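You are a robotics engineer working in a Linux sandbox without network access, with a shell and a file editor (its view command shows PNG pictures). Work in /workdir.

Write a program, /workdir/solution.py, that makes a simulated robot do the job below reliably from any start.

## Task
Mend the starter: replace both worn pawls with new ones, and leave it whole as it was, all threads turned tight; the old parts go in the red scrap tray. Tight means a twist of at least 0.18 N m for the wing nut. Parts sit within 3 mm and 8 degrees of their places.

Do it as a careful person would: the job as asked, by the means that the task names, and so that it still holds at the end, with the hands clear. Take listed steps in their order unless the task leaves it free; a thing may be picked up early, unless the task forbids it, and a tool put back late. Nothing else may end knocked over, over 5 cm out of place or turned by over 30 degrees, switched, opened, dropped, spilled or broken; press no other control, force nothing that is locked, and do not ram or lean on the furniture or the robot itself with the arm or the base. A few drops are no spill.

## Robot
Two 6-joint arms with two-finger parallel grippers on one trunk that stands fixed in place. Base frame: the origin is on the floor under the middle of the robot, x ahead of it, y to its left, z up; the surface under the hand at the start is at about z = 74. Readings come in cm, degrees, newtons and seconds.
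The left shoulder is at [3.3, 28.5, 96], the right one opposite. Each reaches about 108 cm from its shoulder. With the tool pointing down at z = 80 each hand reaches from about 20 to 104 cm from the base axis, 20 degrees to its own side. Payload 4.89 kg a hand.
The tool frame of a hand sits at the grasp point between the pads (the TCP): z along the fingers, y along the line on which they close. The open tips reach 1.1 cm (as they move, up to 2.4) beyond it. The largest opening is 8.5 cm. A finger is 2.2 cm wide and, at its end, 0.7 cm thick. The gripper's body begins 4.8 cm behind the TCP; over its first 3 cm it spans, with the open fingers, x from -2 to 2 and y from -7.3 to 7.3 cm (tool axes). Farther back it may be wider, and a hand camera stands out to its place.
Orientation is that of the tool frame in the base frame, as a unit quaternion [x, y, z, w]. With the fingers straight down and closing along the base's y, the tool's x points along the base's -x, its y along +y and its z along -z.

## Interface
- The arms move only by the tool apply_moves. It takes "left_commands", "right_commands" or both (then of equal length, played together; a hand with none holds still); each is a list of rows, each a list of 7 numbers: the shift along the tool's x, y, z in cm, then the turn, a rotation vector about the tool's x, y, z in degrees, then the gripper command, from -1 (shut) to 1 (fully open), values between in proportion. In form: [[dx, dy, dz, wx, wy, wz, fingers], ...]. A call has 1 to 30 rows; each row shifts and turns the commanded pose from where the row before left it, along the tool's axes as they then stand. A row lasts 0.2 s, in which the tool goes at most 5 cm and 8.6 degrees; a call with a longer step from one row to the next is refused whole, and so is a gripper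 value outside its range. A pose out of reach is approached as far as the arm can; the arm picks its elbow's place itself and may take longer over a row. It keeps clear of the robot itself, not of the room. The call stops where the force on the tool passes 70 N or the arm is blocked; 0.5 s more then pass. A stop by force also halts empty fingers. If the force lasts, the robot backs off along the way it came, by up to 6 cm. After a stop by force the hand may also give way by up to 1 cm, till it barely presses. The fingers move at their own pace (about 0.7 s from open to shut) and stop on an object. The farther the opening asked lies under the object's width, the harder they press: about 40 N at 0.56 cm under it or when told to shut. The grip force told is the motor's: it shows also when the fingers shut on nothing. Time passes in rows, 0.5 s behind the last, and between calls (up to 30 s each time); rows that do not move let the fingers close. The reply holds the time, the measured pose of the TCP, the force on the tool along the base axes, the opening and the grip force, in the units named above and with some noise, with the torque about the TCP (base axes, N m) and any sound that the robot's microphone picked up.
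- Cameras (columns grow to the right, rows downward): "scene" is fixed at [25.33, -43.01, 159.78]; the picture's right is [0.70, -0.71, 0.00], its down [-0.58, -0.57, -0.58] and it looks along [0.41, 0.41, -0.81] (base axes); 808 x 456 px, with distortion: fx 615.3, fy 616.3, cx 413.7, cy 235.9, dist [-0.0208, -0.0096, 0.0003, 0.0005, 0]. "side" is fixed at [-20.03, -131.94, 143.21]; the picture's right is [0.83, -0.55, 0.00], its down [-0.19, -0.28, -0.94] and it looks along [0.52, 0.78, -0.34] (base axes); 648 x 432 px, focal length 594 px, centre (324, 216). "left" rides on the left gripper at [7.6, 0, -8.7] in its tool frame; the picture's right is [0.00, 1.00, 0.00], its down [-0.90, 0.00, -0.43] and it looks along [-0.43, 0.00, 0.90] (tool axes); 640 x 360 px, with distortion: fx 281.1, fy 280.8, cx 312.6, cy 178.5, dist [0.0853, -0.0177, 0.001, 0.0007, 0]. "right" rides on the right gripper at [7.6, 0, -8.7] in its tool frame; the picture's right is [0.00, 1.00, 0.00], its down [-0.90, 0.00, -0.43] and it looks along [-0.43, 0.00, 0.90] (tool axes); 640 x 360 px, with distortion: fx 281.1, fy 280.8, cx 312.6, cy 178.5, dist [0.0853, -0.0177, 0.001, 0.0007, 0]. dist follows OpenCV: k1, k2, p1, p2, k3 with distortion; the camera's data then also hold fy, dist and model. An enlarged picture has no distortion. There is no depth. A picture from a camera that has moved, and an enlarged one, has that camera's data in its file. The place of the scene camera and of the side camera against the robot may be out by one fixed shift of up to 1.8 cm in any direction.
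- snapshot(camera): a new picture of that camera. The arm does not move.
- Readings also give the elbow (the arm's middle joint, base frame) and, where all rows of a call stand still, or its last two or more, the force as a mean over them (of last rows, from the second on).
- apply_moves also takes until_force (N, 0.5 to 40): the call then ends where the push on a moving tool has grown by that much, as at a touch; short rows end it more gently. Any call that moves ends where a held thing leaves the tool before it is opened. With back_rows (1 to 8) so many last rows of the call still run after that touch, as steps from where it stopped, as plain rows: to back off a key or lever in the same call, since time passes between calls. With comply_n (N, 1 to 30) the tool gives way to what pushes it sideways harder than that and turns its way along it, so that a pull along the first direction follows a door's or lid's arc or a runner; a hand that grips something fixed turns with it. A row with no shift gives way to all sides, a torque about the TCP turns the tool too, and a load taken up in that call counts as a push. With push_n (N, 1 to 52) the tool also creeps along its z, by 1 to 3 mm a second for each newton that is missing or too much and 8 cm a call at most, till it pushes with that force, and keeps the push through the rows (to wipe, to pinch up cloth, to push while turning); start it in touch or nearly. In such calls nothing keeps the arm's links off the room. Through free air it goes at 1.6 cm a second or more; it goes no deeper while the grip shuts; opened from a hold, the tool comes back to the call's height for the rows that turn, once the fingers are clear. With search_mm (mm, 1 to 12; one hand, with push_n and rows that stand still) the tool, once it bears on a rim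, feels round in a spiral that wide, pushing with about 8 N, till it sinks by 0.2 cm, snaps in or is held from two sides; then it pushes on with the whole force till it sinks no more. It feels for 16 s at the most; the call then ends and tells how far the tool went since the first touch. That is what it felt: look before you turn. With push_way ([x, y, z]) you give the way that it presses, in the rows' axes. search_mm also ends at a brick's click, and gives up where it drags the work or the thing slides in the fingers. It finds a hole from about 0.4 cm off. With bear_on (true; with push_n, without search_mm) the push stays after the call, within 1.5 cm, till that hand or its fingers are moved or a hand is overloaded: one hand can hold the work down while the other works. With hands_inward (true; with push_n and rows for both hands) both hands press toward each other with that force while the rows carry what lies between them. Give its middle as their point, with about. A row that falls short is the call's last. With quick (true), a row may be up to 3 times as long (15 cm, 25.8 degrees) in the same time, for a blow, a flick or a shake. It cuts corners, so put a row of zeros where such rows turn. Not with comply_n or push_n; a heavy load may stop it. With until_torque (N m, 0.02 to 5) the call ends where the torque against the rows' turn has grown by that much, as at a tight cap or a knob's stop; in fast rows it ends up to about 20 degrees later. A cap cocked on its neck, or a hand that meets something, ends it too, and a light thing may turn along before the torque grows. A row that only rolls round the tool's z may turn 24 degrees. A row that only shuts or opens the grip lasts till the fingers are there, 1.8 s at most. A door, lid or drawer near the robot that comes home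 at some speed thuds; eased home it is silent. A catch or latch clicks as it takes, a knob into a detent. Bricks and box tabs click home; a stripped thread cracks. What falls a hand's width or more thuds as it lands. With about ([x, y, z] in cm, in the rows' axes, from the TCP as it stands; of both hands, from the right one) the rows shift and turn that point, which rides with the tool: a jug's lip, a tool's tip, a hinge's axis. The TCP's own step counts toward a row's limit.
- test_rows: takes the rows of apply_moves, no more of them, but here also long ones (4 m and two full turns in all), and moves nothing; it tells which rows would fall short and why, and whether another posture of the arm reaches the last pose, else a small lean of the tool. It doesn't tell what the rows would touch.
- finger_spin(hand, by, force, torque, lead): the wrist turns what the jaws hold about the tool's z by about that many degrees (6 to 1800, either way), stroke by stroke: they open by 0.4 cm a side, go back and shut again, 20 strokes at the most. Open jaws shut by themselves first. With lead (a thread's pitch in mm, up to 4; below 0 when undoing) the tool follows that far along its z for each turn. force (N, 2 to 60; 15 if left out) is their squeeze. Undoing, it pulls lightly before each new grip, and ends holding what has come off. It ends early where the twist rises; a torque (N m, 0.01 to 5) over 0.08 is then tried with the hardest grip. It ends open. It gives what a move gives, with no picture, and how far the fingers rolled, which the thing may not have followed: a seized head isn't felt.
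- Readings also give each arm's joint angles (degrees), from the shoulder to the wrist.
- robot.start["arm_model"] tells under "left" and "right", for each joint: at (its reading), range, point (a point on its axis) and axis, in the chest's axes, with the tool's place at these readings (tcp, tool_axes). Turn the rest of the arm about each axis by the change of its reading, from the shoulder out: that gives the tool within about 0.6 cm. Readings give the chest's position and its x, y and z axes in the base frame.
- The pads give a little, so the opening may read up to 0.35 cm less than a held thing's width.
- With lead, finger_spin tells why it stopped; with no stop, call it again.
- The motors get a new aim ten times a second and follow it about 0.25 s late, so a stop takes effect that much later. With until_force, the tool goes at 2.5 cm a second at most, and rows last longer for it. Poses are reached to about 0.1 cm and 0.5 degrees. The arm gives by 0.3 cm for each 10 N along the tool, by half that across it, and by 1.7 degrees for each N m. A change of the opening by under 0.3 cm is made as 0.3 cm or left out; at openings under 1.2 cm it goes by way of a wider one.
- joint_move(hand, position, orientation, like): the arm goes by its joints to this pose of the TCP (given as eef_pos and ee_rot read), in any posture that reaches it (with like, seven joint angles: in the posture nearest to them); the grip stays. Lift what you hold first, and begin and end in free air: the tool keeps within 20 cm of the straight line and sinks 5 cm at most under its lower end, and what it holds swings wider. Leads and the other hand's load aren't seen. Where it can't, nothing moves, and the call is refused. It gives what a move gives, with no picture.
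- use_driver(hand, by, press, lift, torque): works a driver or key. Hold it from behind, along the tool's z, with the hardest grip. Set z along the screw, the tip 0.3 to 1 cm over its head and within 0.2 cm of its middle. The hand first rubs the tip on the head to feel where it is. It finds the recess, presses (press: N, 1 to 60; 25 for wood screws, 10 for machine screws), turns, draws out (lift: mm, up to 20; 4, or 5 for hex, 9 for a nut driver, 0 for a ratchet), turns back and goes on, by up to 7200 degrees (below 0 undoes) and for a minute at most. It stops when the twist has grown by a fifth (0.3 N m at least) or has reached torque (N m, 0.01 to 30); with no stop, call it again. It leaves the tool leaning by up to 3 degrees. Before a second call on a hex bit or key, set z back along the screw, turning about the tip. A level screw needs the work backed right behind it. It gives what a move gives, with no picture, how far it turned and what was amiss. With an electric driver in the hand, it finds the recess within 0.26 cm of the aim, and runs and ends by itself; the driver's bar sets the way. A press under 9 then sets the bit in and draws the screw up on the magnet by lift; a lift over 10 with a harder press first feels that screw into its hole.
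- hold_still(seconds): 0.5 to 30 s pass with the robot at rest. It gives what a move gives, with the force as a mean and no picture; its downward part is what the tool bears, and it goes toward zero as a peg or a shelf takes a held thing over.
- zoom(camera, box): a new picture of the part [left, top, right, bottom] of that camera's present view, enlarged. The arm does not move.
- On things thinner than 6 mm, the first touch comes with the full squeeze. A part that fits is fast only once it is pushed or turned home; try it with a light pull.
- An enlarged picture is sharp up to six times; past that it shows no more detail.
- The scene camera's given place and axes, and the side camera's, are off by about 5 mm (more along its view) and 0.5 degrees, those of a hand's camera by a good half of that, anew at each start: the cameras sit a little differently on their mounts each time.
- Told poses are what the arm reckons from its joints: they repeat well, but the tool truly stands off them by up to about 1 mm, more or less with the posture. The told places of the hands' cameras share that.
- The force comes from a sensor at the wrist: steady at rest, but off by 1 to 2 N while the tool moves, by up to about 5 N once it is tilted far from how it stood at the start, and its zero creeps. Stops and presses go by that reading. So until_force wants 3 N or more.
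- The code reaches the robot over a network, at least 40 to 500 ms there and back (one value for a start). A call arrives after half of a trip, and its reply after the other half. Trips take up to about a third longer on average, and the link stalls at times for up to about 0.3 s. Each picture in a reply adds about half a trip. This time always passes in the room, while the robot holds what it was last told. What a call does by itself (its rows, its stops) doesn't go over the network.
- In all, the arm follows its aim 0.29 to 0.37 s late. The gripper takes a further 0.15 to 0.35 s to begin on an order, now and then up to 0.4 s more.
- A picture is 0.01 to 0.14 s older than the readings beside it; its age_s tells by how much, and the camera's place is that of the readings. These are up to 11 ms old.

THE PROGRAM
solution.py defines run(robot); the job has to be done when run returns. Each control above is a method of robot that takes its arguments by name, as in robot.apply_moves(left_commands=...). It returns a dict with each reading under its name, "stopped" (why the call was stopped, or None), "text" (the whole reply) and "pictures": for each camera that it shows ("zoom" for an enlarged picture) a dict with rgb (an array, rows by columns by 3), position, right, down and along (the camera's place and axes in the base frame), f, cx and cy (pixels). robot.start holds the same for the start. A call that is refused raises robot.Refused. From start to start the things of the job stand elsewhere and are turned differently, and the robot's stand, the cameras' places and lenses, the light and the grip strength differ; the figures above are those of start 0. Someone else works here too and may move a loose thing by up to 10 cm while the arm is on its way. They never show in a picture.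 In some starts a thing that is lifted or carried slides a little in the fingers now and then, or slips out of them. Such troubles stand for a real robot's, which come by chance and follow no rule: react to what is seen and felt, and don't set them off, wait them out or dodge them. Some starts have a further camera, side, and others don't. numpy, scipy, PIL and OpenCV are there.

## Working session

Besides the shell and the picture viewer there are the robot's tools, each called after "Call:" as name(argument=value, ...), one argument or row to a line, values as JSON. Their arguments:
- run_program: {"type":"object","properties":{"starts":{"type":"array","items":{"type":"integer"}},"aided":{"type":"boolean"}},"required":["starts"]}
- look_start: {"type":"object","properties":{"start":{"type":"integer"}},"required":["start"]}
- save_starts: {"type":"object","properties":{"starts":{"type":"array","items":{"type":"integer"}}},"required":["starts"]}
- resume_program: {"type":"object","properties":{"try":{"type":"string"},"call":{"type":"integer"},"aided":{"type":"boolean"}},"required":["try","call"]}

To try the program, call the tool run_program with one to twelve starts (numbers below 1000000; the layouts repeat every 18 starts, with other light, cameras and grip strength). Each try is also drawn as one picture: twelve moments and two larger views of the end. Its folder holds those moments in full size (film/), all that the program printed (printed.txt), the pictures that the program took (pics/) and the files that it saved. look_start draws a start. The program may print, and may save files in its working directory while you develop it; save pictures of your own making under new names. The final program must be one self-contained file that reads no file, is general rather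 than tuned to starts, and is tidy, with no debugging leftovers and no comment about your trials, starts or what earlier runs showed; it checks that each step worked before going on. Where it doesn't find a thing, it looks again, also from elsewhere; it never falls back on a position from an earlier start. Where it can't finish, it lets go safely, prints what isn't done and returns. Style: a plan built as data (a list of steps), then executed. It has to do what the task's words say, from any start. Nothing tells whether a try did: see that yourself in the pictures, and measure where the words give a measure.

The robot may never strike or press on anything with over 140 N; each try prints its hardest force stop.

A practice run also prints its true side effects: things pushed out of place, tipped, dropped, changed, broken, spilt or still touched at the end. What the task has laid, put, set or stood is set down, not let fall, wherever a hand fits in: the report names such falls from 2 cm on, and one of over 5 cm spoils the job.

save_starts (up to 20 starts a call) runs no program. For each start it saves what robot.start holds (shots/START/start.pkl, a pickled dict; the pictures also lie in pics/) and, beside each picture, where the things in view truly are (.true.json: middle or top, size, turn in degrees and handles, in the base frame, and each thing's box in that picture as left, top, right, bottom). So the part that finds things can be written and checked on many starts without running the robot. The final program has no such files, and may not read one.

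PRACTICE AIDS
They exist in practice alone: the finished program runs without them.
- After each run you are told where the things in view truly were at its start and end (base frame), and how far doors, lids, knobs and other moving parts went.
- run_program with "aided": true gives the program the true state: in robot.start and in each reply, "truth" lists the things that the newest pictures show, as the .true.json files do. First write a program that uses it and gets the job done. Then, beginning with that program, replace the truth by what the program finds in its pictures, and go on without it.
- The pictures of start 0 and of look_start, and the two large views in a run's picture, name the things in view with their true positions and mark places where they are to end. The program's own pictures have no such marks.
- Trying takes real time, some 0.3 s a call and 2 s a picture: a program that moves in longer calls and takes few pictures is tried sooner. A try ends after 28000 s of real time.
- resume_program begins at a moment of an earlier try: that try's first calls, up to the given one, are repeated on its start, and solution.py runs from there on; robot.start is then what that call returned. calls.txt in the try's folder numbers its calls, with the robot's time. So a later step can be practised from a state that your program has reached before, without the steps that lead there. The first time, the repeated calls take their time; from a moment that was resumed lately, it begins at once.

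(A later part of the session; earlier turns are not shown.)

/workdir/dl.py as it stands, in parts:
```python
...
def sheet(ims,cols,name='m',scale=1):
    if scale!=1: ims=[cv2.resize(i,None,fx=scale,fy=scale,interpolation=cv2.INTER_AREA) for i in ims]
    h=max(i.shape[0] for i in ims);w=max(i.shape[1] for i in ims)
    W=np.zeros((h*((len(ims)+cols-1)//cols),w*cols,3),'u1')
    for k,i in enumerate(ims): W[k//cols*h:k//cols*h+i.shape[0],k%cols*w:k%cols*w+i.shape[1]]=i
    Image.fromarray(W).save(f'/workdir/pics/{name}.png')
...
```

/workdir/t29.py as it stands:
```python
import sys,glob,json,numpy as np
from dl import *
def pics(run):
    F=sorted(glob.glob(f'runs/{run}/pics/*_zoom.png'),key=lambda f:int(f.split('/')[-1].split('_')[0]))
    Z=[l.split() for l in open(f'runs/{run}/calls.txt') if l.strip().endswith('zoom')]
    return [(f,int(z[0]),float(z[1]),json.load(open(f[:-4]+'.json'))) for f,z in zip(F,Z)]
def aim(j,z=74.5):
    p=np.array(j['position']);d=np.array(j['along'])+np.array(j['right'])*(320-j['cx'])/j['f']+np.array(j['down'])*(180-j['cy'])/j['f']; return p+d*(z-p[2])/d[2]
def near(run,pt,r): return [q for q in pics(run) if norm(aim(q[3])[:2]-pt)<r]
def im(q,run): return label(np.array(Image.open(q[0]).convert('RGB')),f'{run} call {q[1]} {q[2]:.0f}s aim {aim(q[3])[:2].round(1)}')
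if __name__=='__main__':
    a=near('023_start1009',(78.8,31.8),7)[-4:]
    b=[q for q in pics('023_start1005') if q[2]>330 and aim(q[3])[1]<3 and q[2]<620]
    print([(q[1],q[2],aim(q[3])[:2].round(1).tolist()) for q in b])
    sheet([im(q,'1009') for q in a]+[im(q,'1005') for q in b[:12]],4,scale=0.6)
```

Call:
run_program(
  starts=[1012,1013,1014,1015,1016,1017,1030,1031,1033,1035,1036,1037],
)

```text
start 1012: the program ran to its end; ended at 835 s after 417 calls; force stops 0; side effects: none; picture: runs/024_start1012/film.png
truly, at the start (base frame, cm): new pawl middle [68.1, -16.7, 74.5], turned 172.0 degrees; new pawl middle [78.1, -19.9, 74.5], turned -7.0 degrees; cam plate middle [75.5, 0.0, 80.0], turned -90.0 degrees; brake spring middle [75.5, 0.0, 81.4], turned -90.0 degrees; wing nut middle [75.5, 0.0, 83.2], turned -90.0 degrees; worn pawl middle [76.5, -2.5, 78.8], turned -90.0 degrees; worn pawl middle [74.5, 2.5, 78.8], turned 90.0 degrees; red scrap tray top [74.6, 24.5, 74.4], turned -60.0 degrees; scrap tray middle [74.6, 24.5, 75.5], turned -60.0 degrees
truly, at the end (base frame, cm): new pawl middle [76.5, -2.5, 78.8], turned -90.0 degrees; new pawl middle [74.4, 2.5, 78.8], turned 90.0 degrees; cam plate middle [75.5, 0.0, 80.0], turned -19.0 degrees; brake spring middle [75.4, 0.0, 81.4], turned -38.0 degrees; wing nut middle [75.5, 0.0, 83.2], turned 142.0 degrees; worn pawl middle [76.0, 21.9, 74.9], turned -41.0 degrees; worn pawl middle [73.0, 27.1, 74.9], turned 144.0 degrees; red scrap tray top [74.6, 24.5, 74.4], turned -60.0 degrees; scrap tray middle [74.6, 24.5, 75.5], turned -60.0 degrees
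Done: new pawls fitted, worn pawls in the tray, wing nut tight.

start 1013: the program ran to its end; ended at 860 s after 407 calls; force stops 0; side effects: none; picture: runs/024_start1013/film.png
truly, at the start (base frame, cm): new pawl middle [70.1, -3.0, 74.5], turned 146.0 degrees; new pawl middle [71.9, -8.8, 74.5], turned -32.0 degrees; cam plate middle [80.5, 10.0, 80.0], turned -90.0 degrees; brake spring middle [80.5, 10.0, 81.4], turned -90.0 degrees; wing nut middle [80.5, 10.0, 83.2], turned -90.0 degrees; worn pawl middle [81.5, 7.5, 78.8], turned -90.0 degrees; worn pawl middle [79.5, 12.5, 78.8], turned 90.0 degrees; red scrap tray top [70.6, 37.9, 74.4], turned -116.0 degrees; scrap tray middle [70.6, 37.9, 75.5], turned -116.0 degrees
truly, at the end (base frame, cm): new pawl middle [81.5, 7.4, 78.8], turned -91.0 degrees; new pawl middle [79.4, 12.4, 78.8], turned 90.0 degrees; cam plate middle [80.5, 10.0, 80.0], turned -30.0 degrees; brake spring middle [80.5, 9.9, 81.4], turned -30.0 degrees; wing nut middle [80.5, 10.0, 83.2], turned 110.0 degrees; worn pawl middle [69.3, 35.1, 74.9], turned 60.0 degrees; worn pawl middle [71.8, 40.4, 74.9], turned -114.0 degrees; red scrap tray top [70.6, 37.9, 74.4], turned -116.0 degrees; scrap tray middle [70.6, 37.9, 75.5], turned -116.0 degrees
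Done: new pawls fitted, worn pawls in the tray, wing nut tight.

start 1014: the program ran to its end; ended at 969 s after 426 calls; force stops 0; side effects: none; picture: runs/024_start1014/film.png
truly, at the start (base frame, cm): new pawl middle [58.8, -25.6, 74.5], turned 48.0 degrees; new pawl middle [52.6, -26.3, 74.5], turned 173.0 degrees; cam plate middle [70.5, -5.0, 80.0], turned -90.0 degrees; brake spring middle [70.5, -5.0, 81.4], turned -90.0 degrees; wing nut middle [70.5, -5.0, 83.2], turned -90.0 degrees; worn pawl middle [71.5, -7.5, 78.8], turned -90.0 degrees; worn pawl middle [69.5, -2.5, 78.8], turned 90.0 degrees; red scrap tray top [75.3, 20.6, 74.4], turned -107.0 degrees; scrap tray middle [75.3, 20.6, 75.5], turned -107.0 degrees
truly, at the end (base frame, cm): new pawl middle [71.6, -7.5, 78.8], turned -89.0 degrees; new pawl middle [69.5, -2.5, 78.8], turned 90.0 degrees; cam plate middle [70.5, -5.0, 80.0], turned -22.0 degrees; brake spring middle [70.5, -4.9, 81.4], turned -38.0 degrees; wing nut middle [70.5, -5.0, 83.2], turned 138.0 degrees; worn pawl middle [74.5, 17.7, 74.9], turned 46.0 degrees; worn pawl middle [76.2, 23.4, 74.9], turned -129.0 degrees; red scrap tray top [75.3, 20.6, 74.4], turned -107.0 degrees
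Done: new pawls fitted, worn pawls in the tray, wing nut tight.

start 1015: the program ran to its end; ended at 875 s after 440 calls; force stops 0; side effects: none; picture: runs/024_start1015/film.png
truly, at the start (base frame, cm): new pawl middle [70.5, -22.2, 74.5], turned 171.0 degrees; new pawl middle [75.2, -45.2, 74.5], turned -164.0 degrees; cam plate middle [85.5, -10.0, 80.0], turned -90.0 degrees; brake spring middle [85.5, -10.0, 81.4], turned -90.0 degrees; wing nut middle [85.5, -10.0, 83.2], turned -90.0 degrees; worn pawl middle [86.5, -12.5, 78.8], turned -90.0 degrees; worn pawl middle [84.5, -7.5, 78.8], turned 90.0 degrees; red scrap tray top [99.2, 16.6, 74.4], turned -82.0 degrees
truly, at the end (base frame, cm): new pawl middle [86.6, -12.5, 78.8], turned -91.0 degrees; new pawl middle [84.5, -7.5, 78.8], turned 89.0 degrees; cam plate middle [85.5, -10.0, 80.0], turned -48.0 degrees; brake spring middle [85.4, -10.0, 81.4], turned -28.0 degrees; wing nut middle [85.5, -10.0, 83.2], turned 137.0 degrees; worn pawl middle [99.0, 18.0, 74.9], turned -177.0 degrees; worn pawl middle [101.8, 16.9, 74.9], turned 178.0 degrees; red scrap tray top [99.2, 16.6, 74.4], turned -82.0 degrees
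Done: new pawls fitted, worn pawls in the tray, wing nut tight.

start 1016: the program ran to its end; ended at 851 s after 424 calls; force stops 0; side effects: none; picture: runs/024_start1016/film.png
truly, at the start (base frame, cm): new pawl middle [73.4, -27.4, 74.5], turned -16.0 degrees; new pawl middle [62.8, -7.6, 74.5], turned -144.0 degrees; cam plate middle [80.5, -10.0, 80.0], turned -90.0 degrees; brake spring middle [80.5, -10.0, 81.4], turned -90.0 degrees; wing nut middle [80.5, -10.0, 83.2], turned -90.0 degrees; worn pawl middle [81.5, -12.5, 78.8], turned -90.0 degrees; worn pawl middle [79.5, -7.5, 78.8], turned 90.0 degrees; red scrap tray top [80.9, 23.3, 74.4], turned -114.0 degrees; scrap tray middle [80.9, 23.3, 75.5], turned -114.0 degrees
truly, at the end (base frame, cm): new pawl middle [81.6, -12.5, 78.8], turned -90.0 degrees; new pawl middle [79.5, -7.5, 78.8], turned 90.0 degrees; cam plate middle [80.5, -10.0, 80.0], turned -34.0 degrees; brake spring middle [80.4, -10.1, 81.4], turned -33.0 degrees; wing nut middle [80.5, -10.0, 83.2], turned 136.0 degrees; worn pawl middle [79.7, 20.6, 74.9], turned -138.0 degrees; worn pawl middle [82.1, 26.1, 74.9], turned -127.0 degrees; red scrap tray top [80.9, 23.3, 74.4], turned -114.0 degrees
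Done: new pawls fitted, worn pawls in the tray, wing nut tight.

start 1017: the program ran to its end; ended at 943 s after 425 calls; force stops 0; side effects: none; picture: runs/024_start1017/film.png
truly, at the start (base frame, cm): new pawl middle [59.4, -20.0, 74.5], turned 121.0 degrees; new pawl middle [43.5, -17.2, 74.5], turned 85.0 degrees; cam plate middle [65.5, -5.0, 80.0], turned -90.0 degrees; brake spring middle [65.5, -5.0, 81.4], turned -90.0 degrees; wing nut middle [65.5, -5.0, 83.2], turned -90.0 degrees; worn pawl middle [66.5, -7.5, 78.8], turned -90.0 degrees; worn pawl middle [64.5, -2.5, 78.8], turned 90.0 degrees; red scrap tray top [79.3, 14.7, 74.4], turned -76.0 degrees; leaflet middle [91.5, -18.4, 87.3], turned -99.0 degrees; scrap tray middle [79.3, 14.7, 75.5], turned -76.0 degrees
truly, at the end (base frame, cm): new pawl middle [66.5, -7.5, 78.8], turned -89.0 degrees; new pawl middle [64.4, -2.5, 78.8], turned 90.0 degrees; cam plate middle [65.5, -5.0, 80.0], turned -19.0 degrees; brake spring middle [65.4, -5.0, 81.4], turned -26.0 degrees; wing nut middle [65.5, -5.0, 83.2], turned 141.0 degrees; worn pawl middle [80.0, 11.7, 74.9], turned -48.0 degrees; worn pawl middle [78.6, 17.5, 74.9], turned 136.0 degrees; red scrap tray top [79.3, 14.7, 74.4], turned -76.0 degrees
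Done: new pawls fitted, worn pawls in the tray, wing nut tight.

start 1030: the program ran to its end; ended at 824 s after 418 calls; force stops 0; side effects: none; picture: runs/024_start1030/film.png
truly, at the start (base frame, cm): new pawl middle [68.1, -16.7, 74.5], turned 172.0 degrees; new pawl middle [78.1, -19.9, 74.5], turned -7.0 degrees; cam plate middle [75.5, 0.0, 80.0], turned -90.0 degrees; brake spring middle [75.5, 0.0, 81.4], turned -90.0 degrees; wing nut middle [75.5, 0.0, 83.2], turned -90.0 degrees; worn pawl middle [76.5, -2.5, 78.8], turned -90.0 degrees; worn pawl middle [74.5, 2.5, 78.8], turned 90.0 degrees; red scrap tray top [74.6, 24.5, 74.4], turned -60.0 degrees; scrap tray middle [74.6, 24.5, 75.5], turned -60.0 degrees
truly, at the end (base frame, cm): new pawl middle [76.5, -2.5, 78.8], turned -90.0 degrees; new pawl middle [74.5, 2.5, 78.8], turned 91.0 degrees; cam plate middle [75.5, 0.0, 80.0], turned -23.0 degrees; brake spring middle [75.5, -0.1, 81.4], turned -22.0 degrees; wing nut middle [75.5, 0.0, 83.2], turned 142.0 degrees; worn pawl middle [75.9, 22.0, 74.9], turned -40.0 degrees; worn pawl middle [73.0, 27.1, 74.9], turned 144.0 degrees; red scrap tray top [74.6, 24.5, 74.4], turned -60.0 degrees; scrap tray middle [74.6, 24.5, 75.5], turned -60.0 degrees
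Done: new pawls fitted, worn pawls in the tray, wing nut tight.

start 1031: the program ran to its end; ended at 906 s after 421 calls; force stops 0; side effects: none; picture: runs/024_start1031/film.png
truly, at the start (base frame, cm): new pawl middle [70.1, -3.0, 74.5], turned 146.0 degrees; new pawl middle [71.9, -8.8, 74.5], turned -32.0 degrees; cam plate middle [80.5, 10.0, 80.0], turned -90.0 degrees; brake spring middle [80.5, 10.0, 81.4], turned -90.0 degrees; wing nut middle [80.5, 10.0, 83.2], turned -90.0 degrees; worn pawl middle [81.5, 7.5, 78.8], turned -90.0 degrees; worn pawl middle [79.5, 12.5, 78.8], turned 90.0 degrees; red scrap tray top [70.6, 37.9, 74.4], turned -116.0 degrees; scrap tray middle [70.6, 37.9, 75.5], turned -116.0 degrees
truly, at the end (base frame, cm): new pawl middle [81.6, 7.5, 78.8], turned -90.0 degrees; new pawl middle [79.5, 12.5, 78.8], turned 90.0 degrees; cam plate middle [80.5, 10.0, 80.0], turned -30.0 degrees; brake spring middle [80.6, 10.0, 81.4], turned -24.0 degrees; wing nut middle [80.5, 10.0, 83.2], turned 110.0 degrees; worn pawl middle [69.3, 35.1, 74.9], turned 60.0 degrees; worn pawl middle [71.9, 40.4, 74.9], turned -115.0 degrees; red scrap tray top [70.6, 37.9, 74.4], turned -116.0 degrees; scrap tray middle [70.6, 37.9, 75.5], turned -116.0 degrees
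fit the first new pawl: the fingers did not get hold of it
Done: new pawls fitted, worn pawls in the tray, wing nut tight.

start 1033: the program ran to its end; ended at 1061 s after 446 calls; force stops 0; side effects: none; picture: runs/024_start1033/film.png
truly, at the start (base frame, cm): new pawl middle [70.5, -22.2, 74.5], turned 171.0 degrees; new pawl middle [75.2, -45.2, 74.5], turned -164.0 degrees; cam plate middle [85.5, -10.0, 80.0], turned -90.0 degrees; brake spring middle [85.5, -10.0, 81.4], turned -90.0 degrees; wing nut middle [85.5, -10.0, 83.2], turned -90.0 degrees; worn pawl middle [86.5, -12.5, 78.8], turned -90.0 degrees; worn pawl middle [84.5, -7.5, 78.8], turned 90.0 degrees; red scrap tray top [99.2, 16.6, 74.4], turned -82.0 degrees
truly, at the end (base frame, cm): new pawl middle [86.5, -12.5, 78.8], turned -90.0 degrees; new pawl middle [84.5, -7.6, 78.8], turned 91.0 degrees; cam plate middle [85.5, -10.0, 80.0], turned -40.0 degrees; brake spring middle [85.5, -10.0, 81.4], turned -49.0 degrees; wing nut middle [85.5, -10.0, 83.2], turned 135.0 degrees; worn pawl middle [99.2, 18.1, 74.9], turned -178.0 degrees; worn pawl middle [102.2, 15.4, 74.9], turned -179.0 degrees; red scrap tray top [99.2, 16.6, 74.4], turned -82.0 degrees
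Done: new pawls fitted, worn pawls in the tray, wing nut tight.

start 1035: the program ran to its end; ended at 985 s after 436 calls; force stops 0; side effects: none; picture: runs/024_start1035/film.png
truly, at the start (base frame, cm): new pawl middle [59.4, -20.0, 74.5], turned 121.0 degrees; new pawl middle [43.5, -17.2, 74.5], turned 85.0 degrees; cam plate middle [65.5, -5.0, 80.0], turned -90.0 degrees; brake spring middle [65.5, -5.0, 81.4], turned -90.0 degrees; wing nut middle [65.5, -5.0, 83.2], turned -90.0 degrees; worn pawl middle [66.5, -7.5, 78.8], turned -90.0 degrees; worn pawl middle [64.5, -2.5, 78.8], turned 90.0 degrees; red scrap tray top [79.3, 14.7, 74.4], turned -76.0 degrees
truly, at the end (base frame, cm): new pawl middle [66.5, -7.5, 78.8], turned -90.0 degrees; new pawl middle [64.5, -2.5, 78.8], turned 90.0 degrees; cam plate middle [65.5, -5.0, 80.0], turned -19.0 degrees; brake spring middle [65.5, -5.0, 81.4], turned -26.0 degrees; wing nut middle [65.5, -5.0, 83.2], turned -42.0 degrees; worn pawl middle [80.1, 11.7, 74.9], turned -47.0 degrees; worn pawl middle [78.5, 17.7, 74.9], turned 136.0 degrees; red scrap tray top [79.3, 14.7, 74.4], turned -76.0 degrees
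Done: new pawls fitted, worn pawls in the tray, wing nut tight.

start 1036: the program ran to its end; ended at 914 s after 409 calls; force stops 0; side effects: none; picture: runs/024_start1036/film.png
truly, at the start (base frame, cm): new pawl middle [79.9, -1.8, 74.5], turned 100.0 degrees; new pawl middle [65.7, -8.8, 74.5], turned -21.0 degrees; cam plate middle [75.5, 10.0, 80.0], turned -90.0 degrees; brake spring middle [75.5, 10.0, 81.4], turned -90.0 degrees; wing nut middle [75.5, 10.0, 83.2], turned -90.0 degrees; worn pawl middle [76.5, 7.5, 78.8], turned -90.0 degrees; worn pawl middle [74.5, 12.5, 78.8], turned 90.0 degrees; red scrap tray top [73.8, 31.5, 74.4], turned -118.0 degrees; scrap tray middle [73.8, 31.5, 75.5], turned -118.0 degrees
truly, at the end (base frame, cm): new pawl middle [76.5, 7.5, 78.8], turned -90.0 degrees; new pawl middle [74.4, 12.5, 78.8], turned 91.0 degrees; cam plate middle [75.5, 10.0, 80.0], turned -37.0 degrees; brake spring middle [75.5, 10.0, 81.4], turned -25.0 degrees; wing nut middle [75.5, 10.0, 83.2], turned 107.0 degrees; worn pawl middle [72.3, 28.7, 74.9], turned 56.0 degrees; worn pawl middle [75.3, 34.2, 74.9], turned -120.0 degrees; red scrap tray top [73.8, 31.5, 74.4], turned -118.0 degrees; scrap tray middle [73.8, 31.5, 75.5], turned -118.0 degrees
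fit the first new pawl: it slipped out of the fingers
Done: new pawls fitted, worn pawls in the tray, wing nut tight.

start 1037: the program ran to its end; ended at 925 s after 479 calls; force stops 0; side effects: none; picture: runs/024_start1037/film.png
truly, at the start (base frame, cm): new pawl middle [89.0, -19.2, 74.5], turned 147.0 degrees; new pawl middle [74.7, -12.8, 74.5], turned -14.0 degrees; cam plate middle [85.5, -5.0, 80.0], turned -90.0 degrees; brake spring middle [85.5, -5.0, 81.4], turned -90.0 degrees; wing nut middle [85.5, -5.0, 83.2], turned -90.0 degrees; worn pawl middle [86.5, -7.5, 78.8], turned -90.0 degrees; worn pawl middle [84.5, -2.5, 78.8], turned 90.0 degrees; red scrap tray top [87.7, 15.6, 74.4], turned -108.0 degrees
truly, at the end (base frame, cm): new pawl middle [84.5, -2.5, 78.8], turned 90.0 degrees; new pawl middle [86.5, -7.5, 78.8], turned -90.0 degrees; cam plate middle [85.5, -5.0, 80.0], turned -20.0 degrees; brake spring middle [85.5, -5.0, 81.4], turned -30.0 degrees; wing nut middle [85.5, -5.0, 83.2], turned 135.0 degrees; worn pawl middle [87.3, 14.2, 74.9], turned -144.0 degrees; worn pawl middle [89.1, 18.8, 74.9], turned 36.0 degrees; red scrap tray top [87.7, 15.6, 74.4], turned -108.0 degrees
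take off the cam plate: it slipped out of the fingers
fit the first new pawl: it slipped out of the fingers
Done: new pawls fitted, worn pawls in the tray, wing nut tight.
```

```bash
cd /workdir; md5sum solution.py final_v1.py runs/024_start1037/solution.py; cat > t30.py <<'EOF'
from t29 import *
for r,lo,hi in (('024_start1031',400,560),('024_start1036',400,560),('024_start1037',240,560)):
    print(r,[(q[1],round(q[2]),*aim(q[3])[:2].round().astype(int).tolist()) for q in pics(r) if lo<q[2]<hi])
EOF
python t30.py
```

```text
daac1939382403a18c646780d4f0bcf2  solution.py
daac1939382403a18c646780d4f0bcf2  final_v1.py
daac1939382403a18c646780d4f0bcf2  runs/024_start1037/solution.py
024_start1031 [(198, 406, 71, 40), (204, 419, 72, 40), (206, 422, 72, 40), (208, 429, 70, -3), (210, 432, 70, -3), (218, 448, 70, -3), (220, 452, 70, -3), (222, 460, 73, 0), (224, 464, 73, 0), (227, 480, 77, -2), (228, 480, 64, -5), (230, 483, 64, -5), (232, 487, 64, -5), (241, 512, 83, 14), (248, 530, 83, 8), (250, 534, 82, 6), (252, 538, 72, -8), (254, 542, 72, -9), (261, 558, 81, 19)]
024_start1036 [(188, 403, 73, 29), (190, 406, 72, 28), (192, 411, 75, 11), (194, 415, 76, 13), (201, 436, 75, 34), (207, 449, 76, 34), (209, 453, 75, 34), (211, 459, 80, -2), (213, 463, 80, -2), (224, 487, 75, -8), (226, 490, 75, -8), (233, 506, 78, 15), (240, 525, 78, 8), (242, 528, 77, 6), (244, 533, 65, -9), (246, 537, 66, -9), (253, 554, 76, 20)]
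024_start1037 [(140, 249, 69, -9), (142, 252, 69, -9), (144, 255, 87, -6), (146, 258, 87, -3), (157, 277, 87, -6), (159, 280, 87, -3), (171, 304, 82, -23), (173, 307, 82, -23), (175, 310, 87, -6), (177, 313, 87, -4), (179, 314, 88, -6), (181, 317, 88, -8), (189, 339, 88, 15), (196, 361, 87, 14), (198, 364, 88, 14), (201, 376, 86, -1), (203, 379, 86, -3), (210, 398, 91, 20), (218, 421, 89, 18), (220, 424, 89, 19), (223, 435, 75, -13), (225, 438, 74, -13), (238, 459, 71, -18), (240, 462, 70, -18), (252, 483, 77, -13), (254, 486, 77, -13), (256, 489, 75, -15), (258, 492, 74, -15), (271, 523, 71, -18), (273, 526, 70, -18), (281, 542, 88, -1), (288, 559, 88, -6)]
```

```bash
cd /workdir; cat > t31.py <<'EOF'
from t29 import *
want={'024_start1031':(210,220,227,232),'024_start1036':(213,224,242,'last'),'024_start1037':(146,157,173,225,238,254,271,'last')}
ims=[]
for r,ns in want.items():
    P=pics(r); D={q[1]:q for q in P}; D['last']=P[-1]
    ims+=[im(D[n],r[-4:]) for n in ns]
sheet(ims,4,scale=0.6)
EOF
python t31.py
```

```text
(no output)
```

View /workdir/pics/m.png

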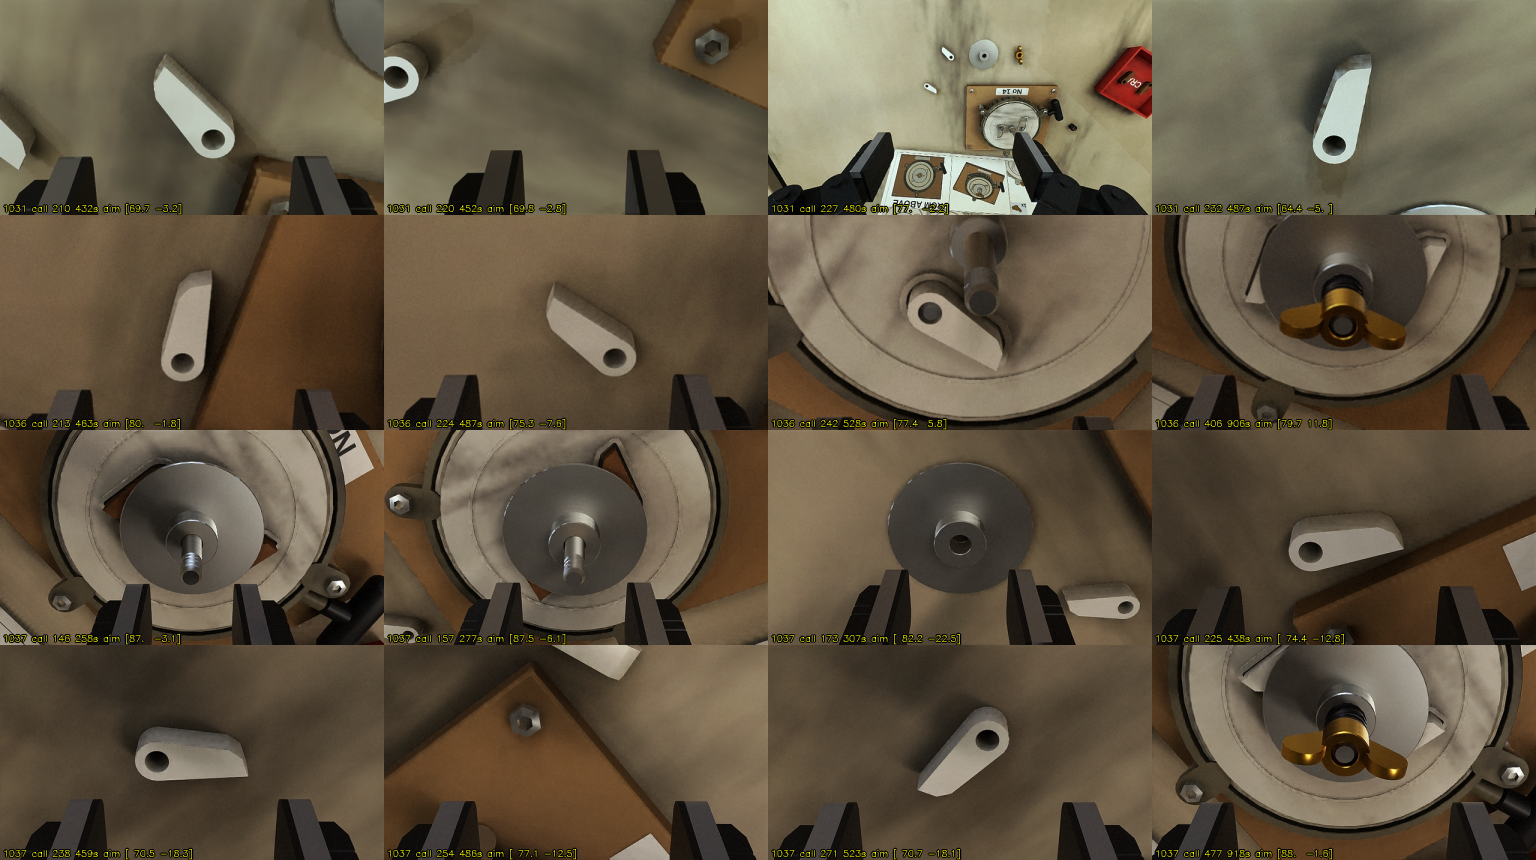

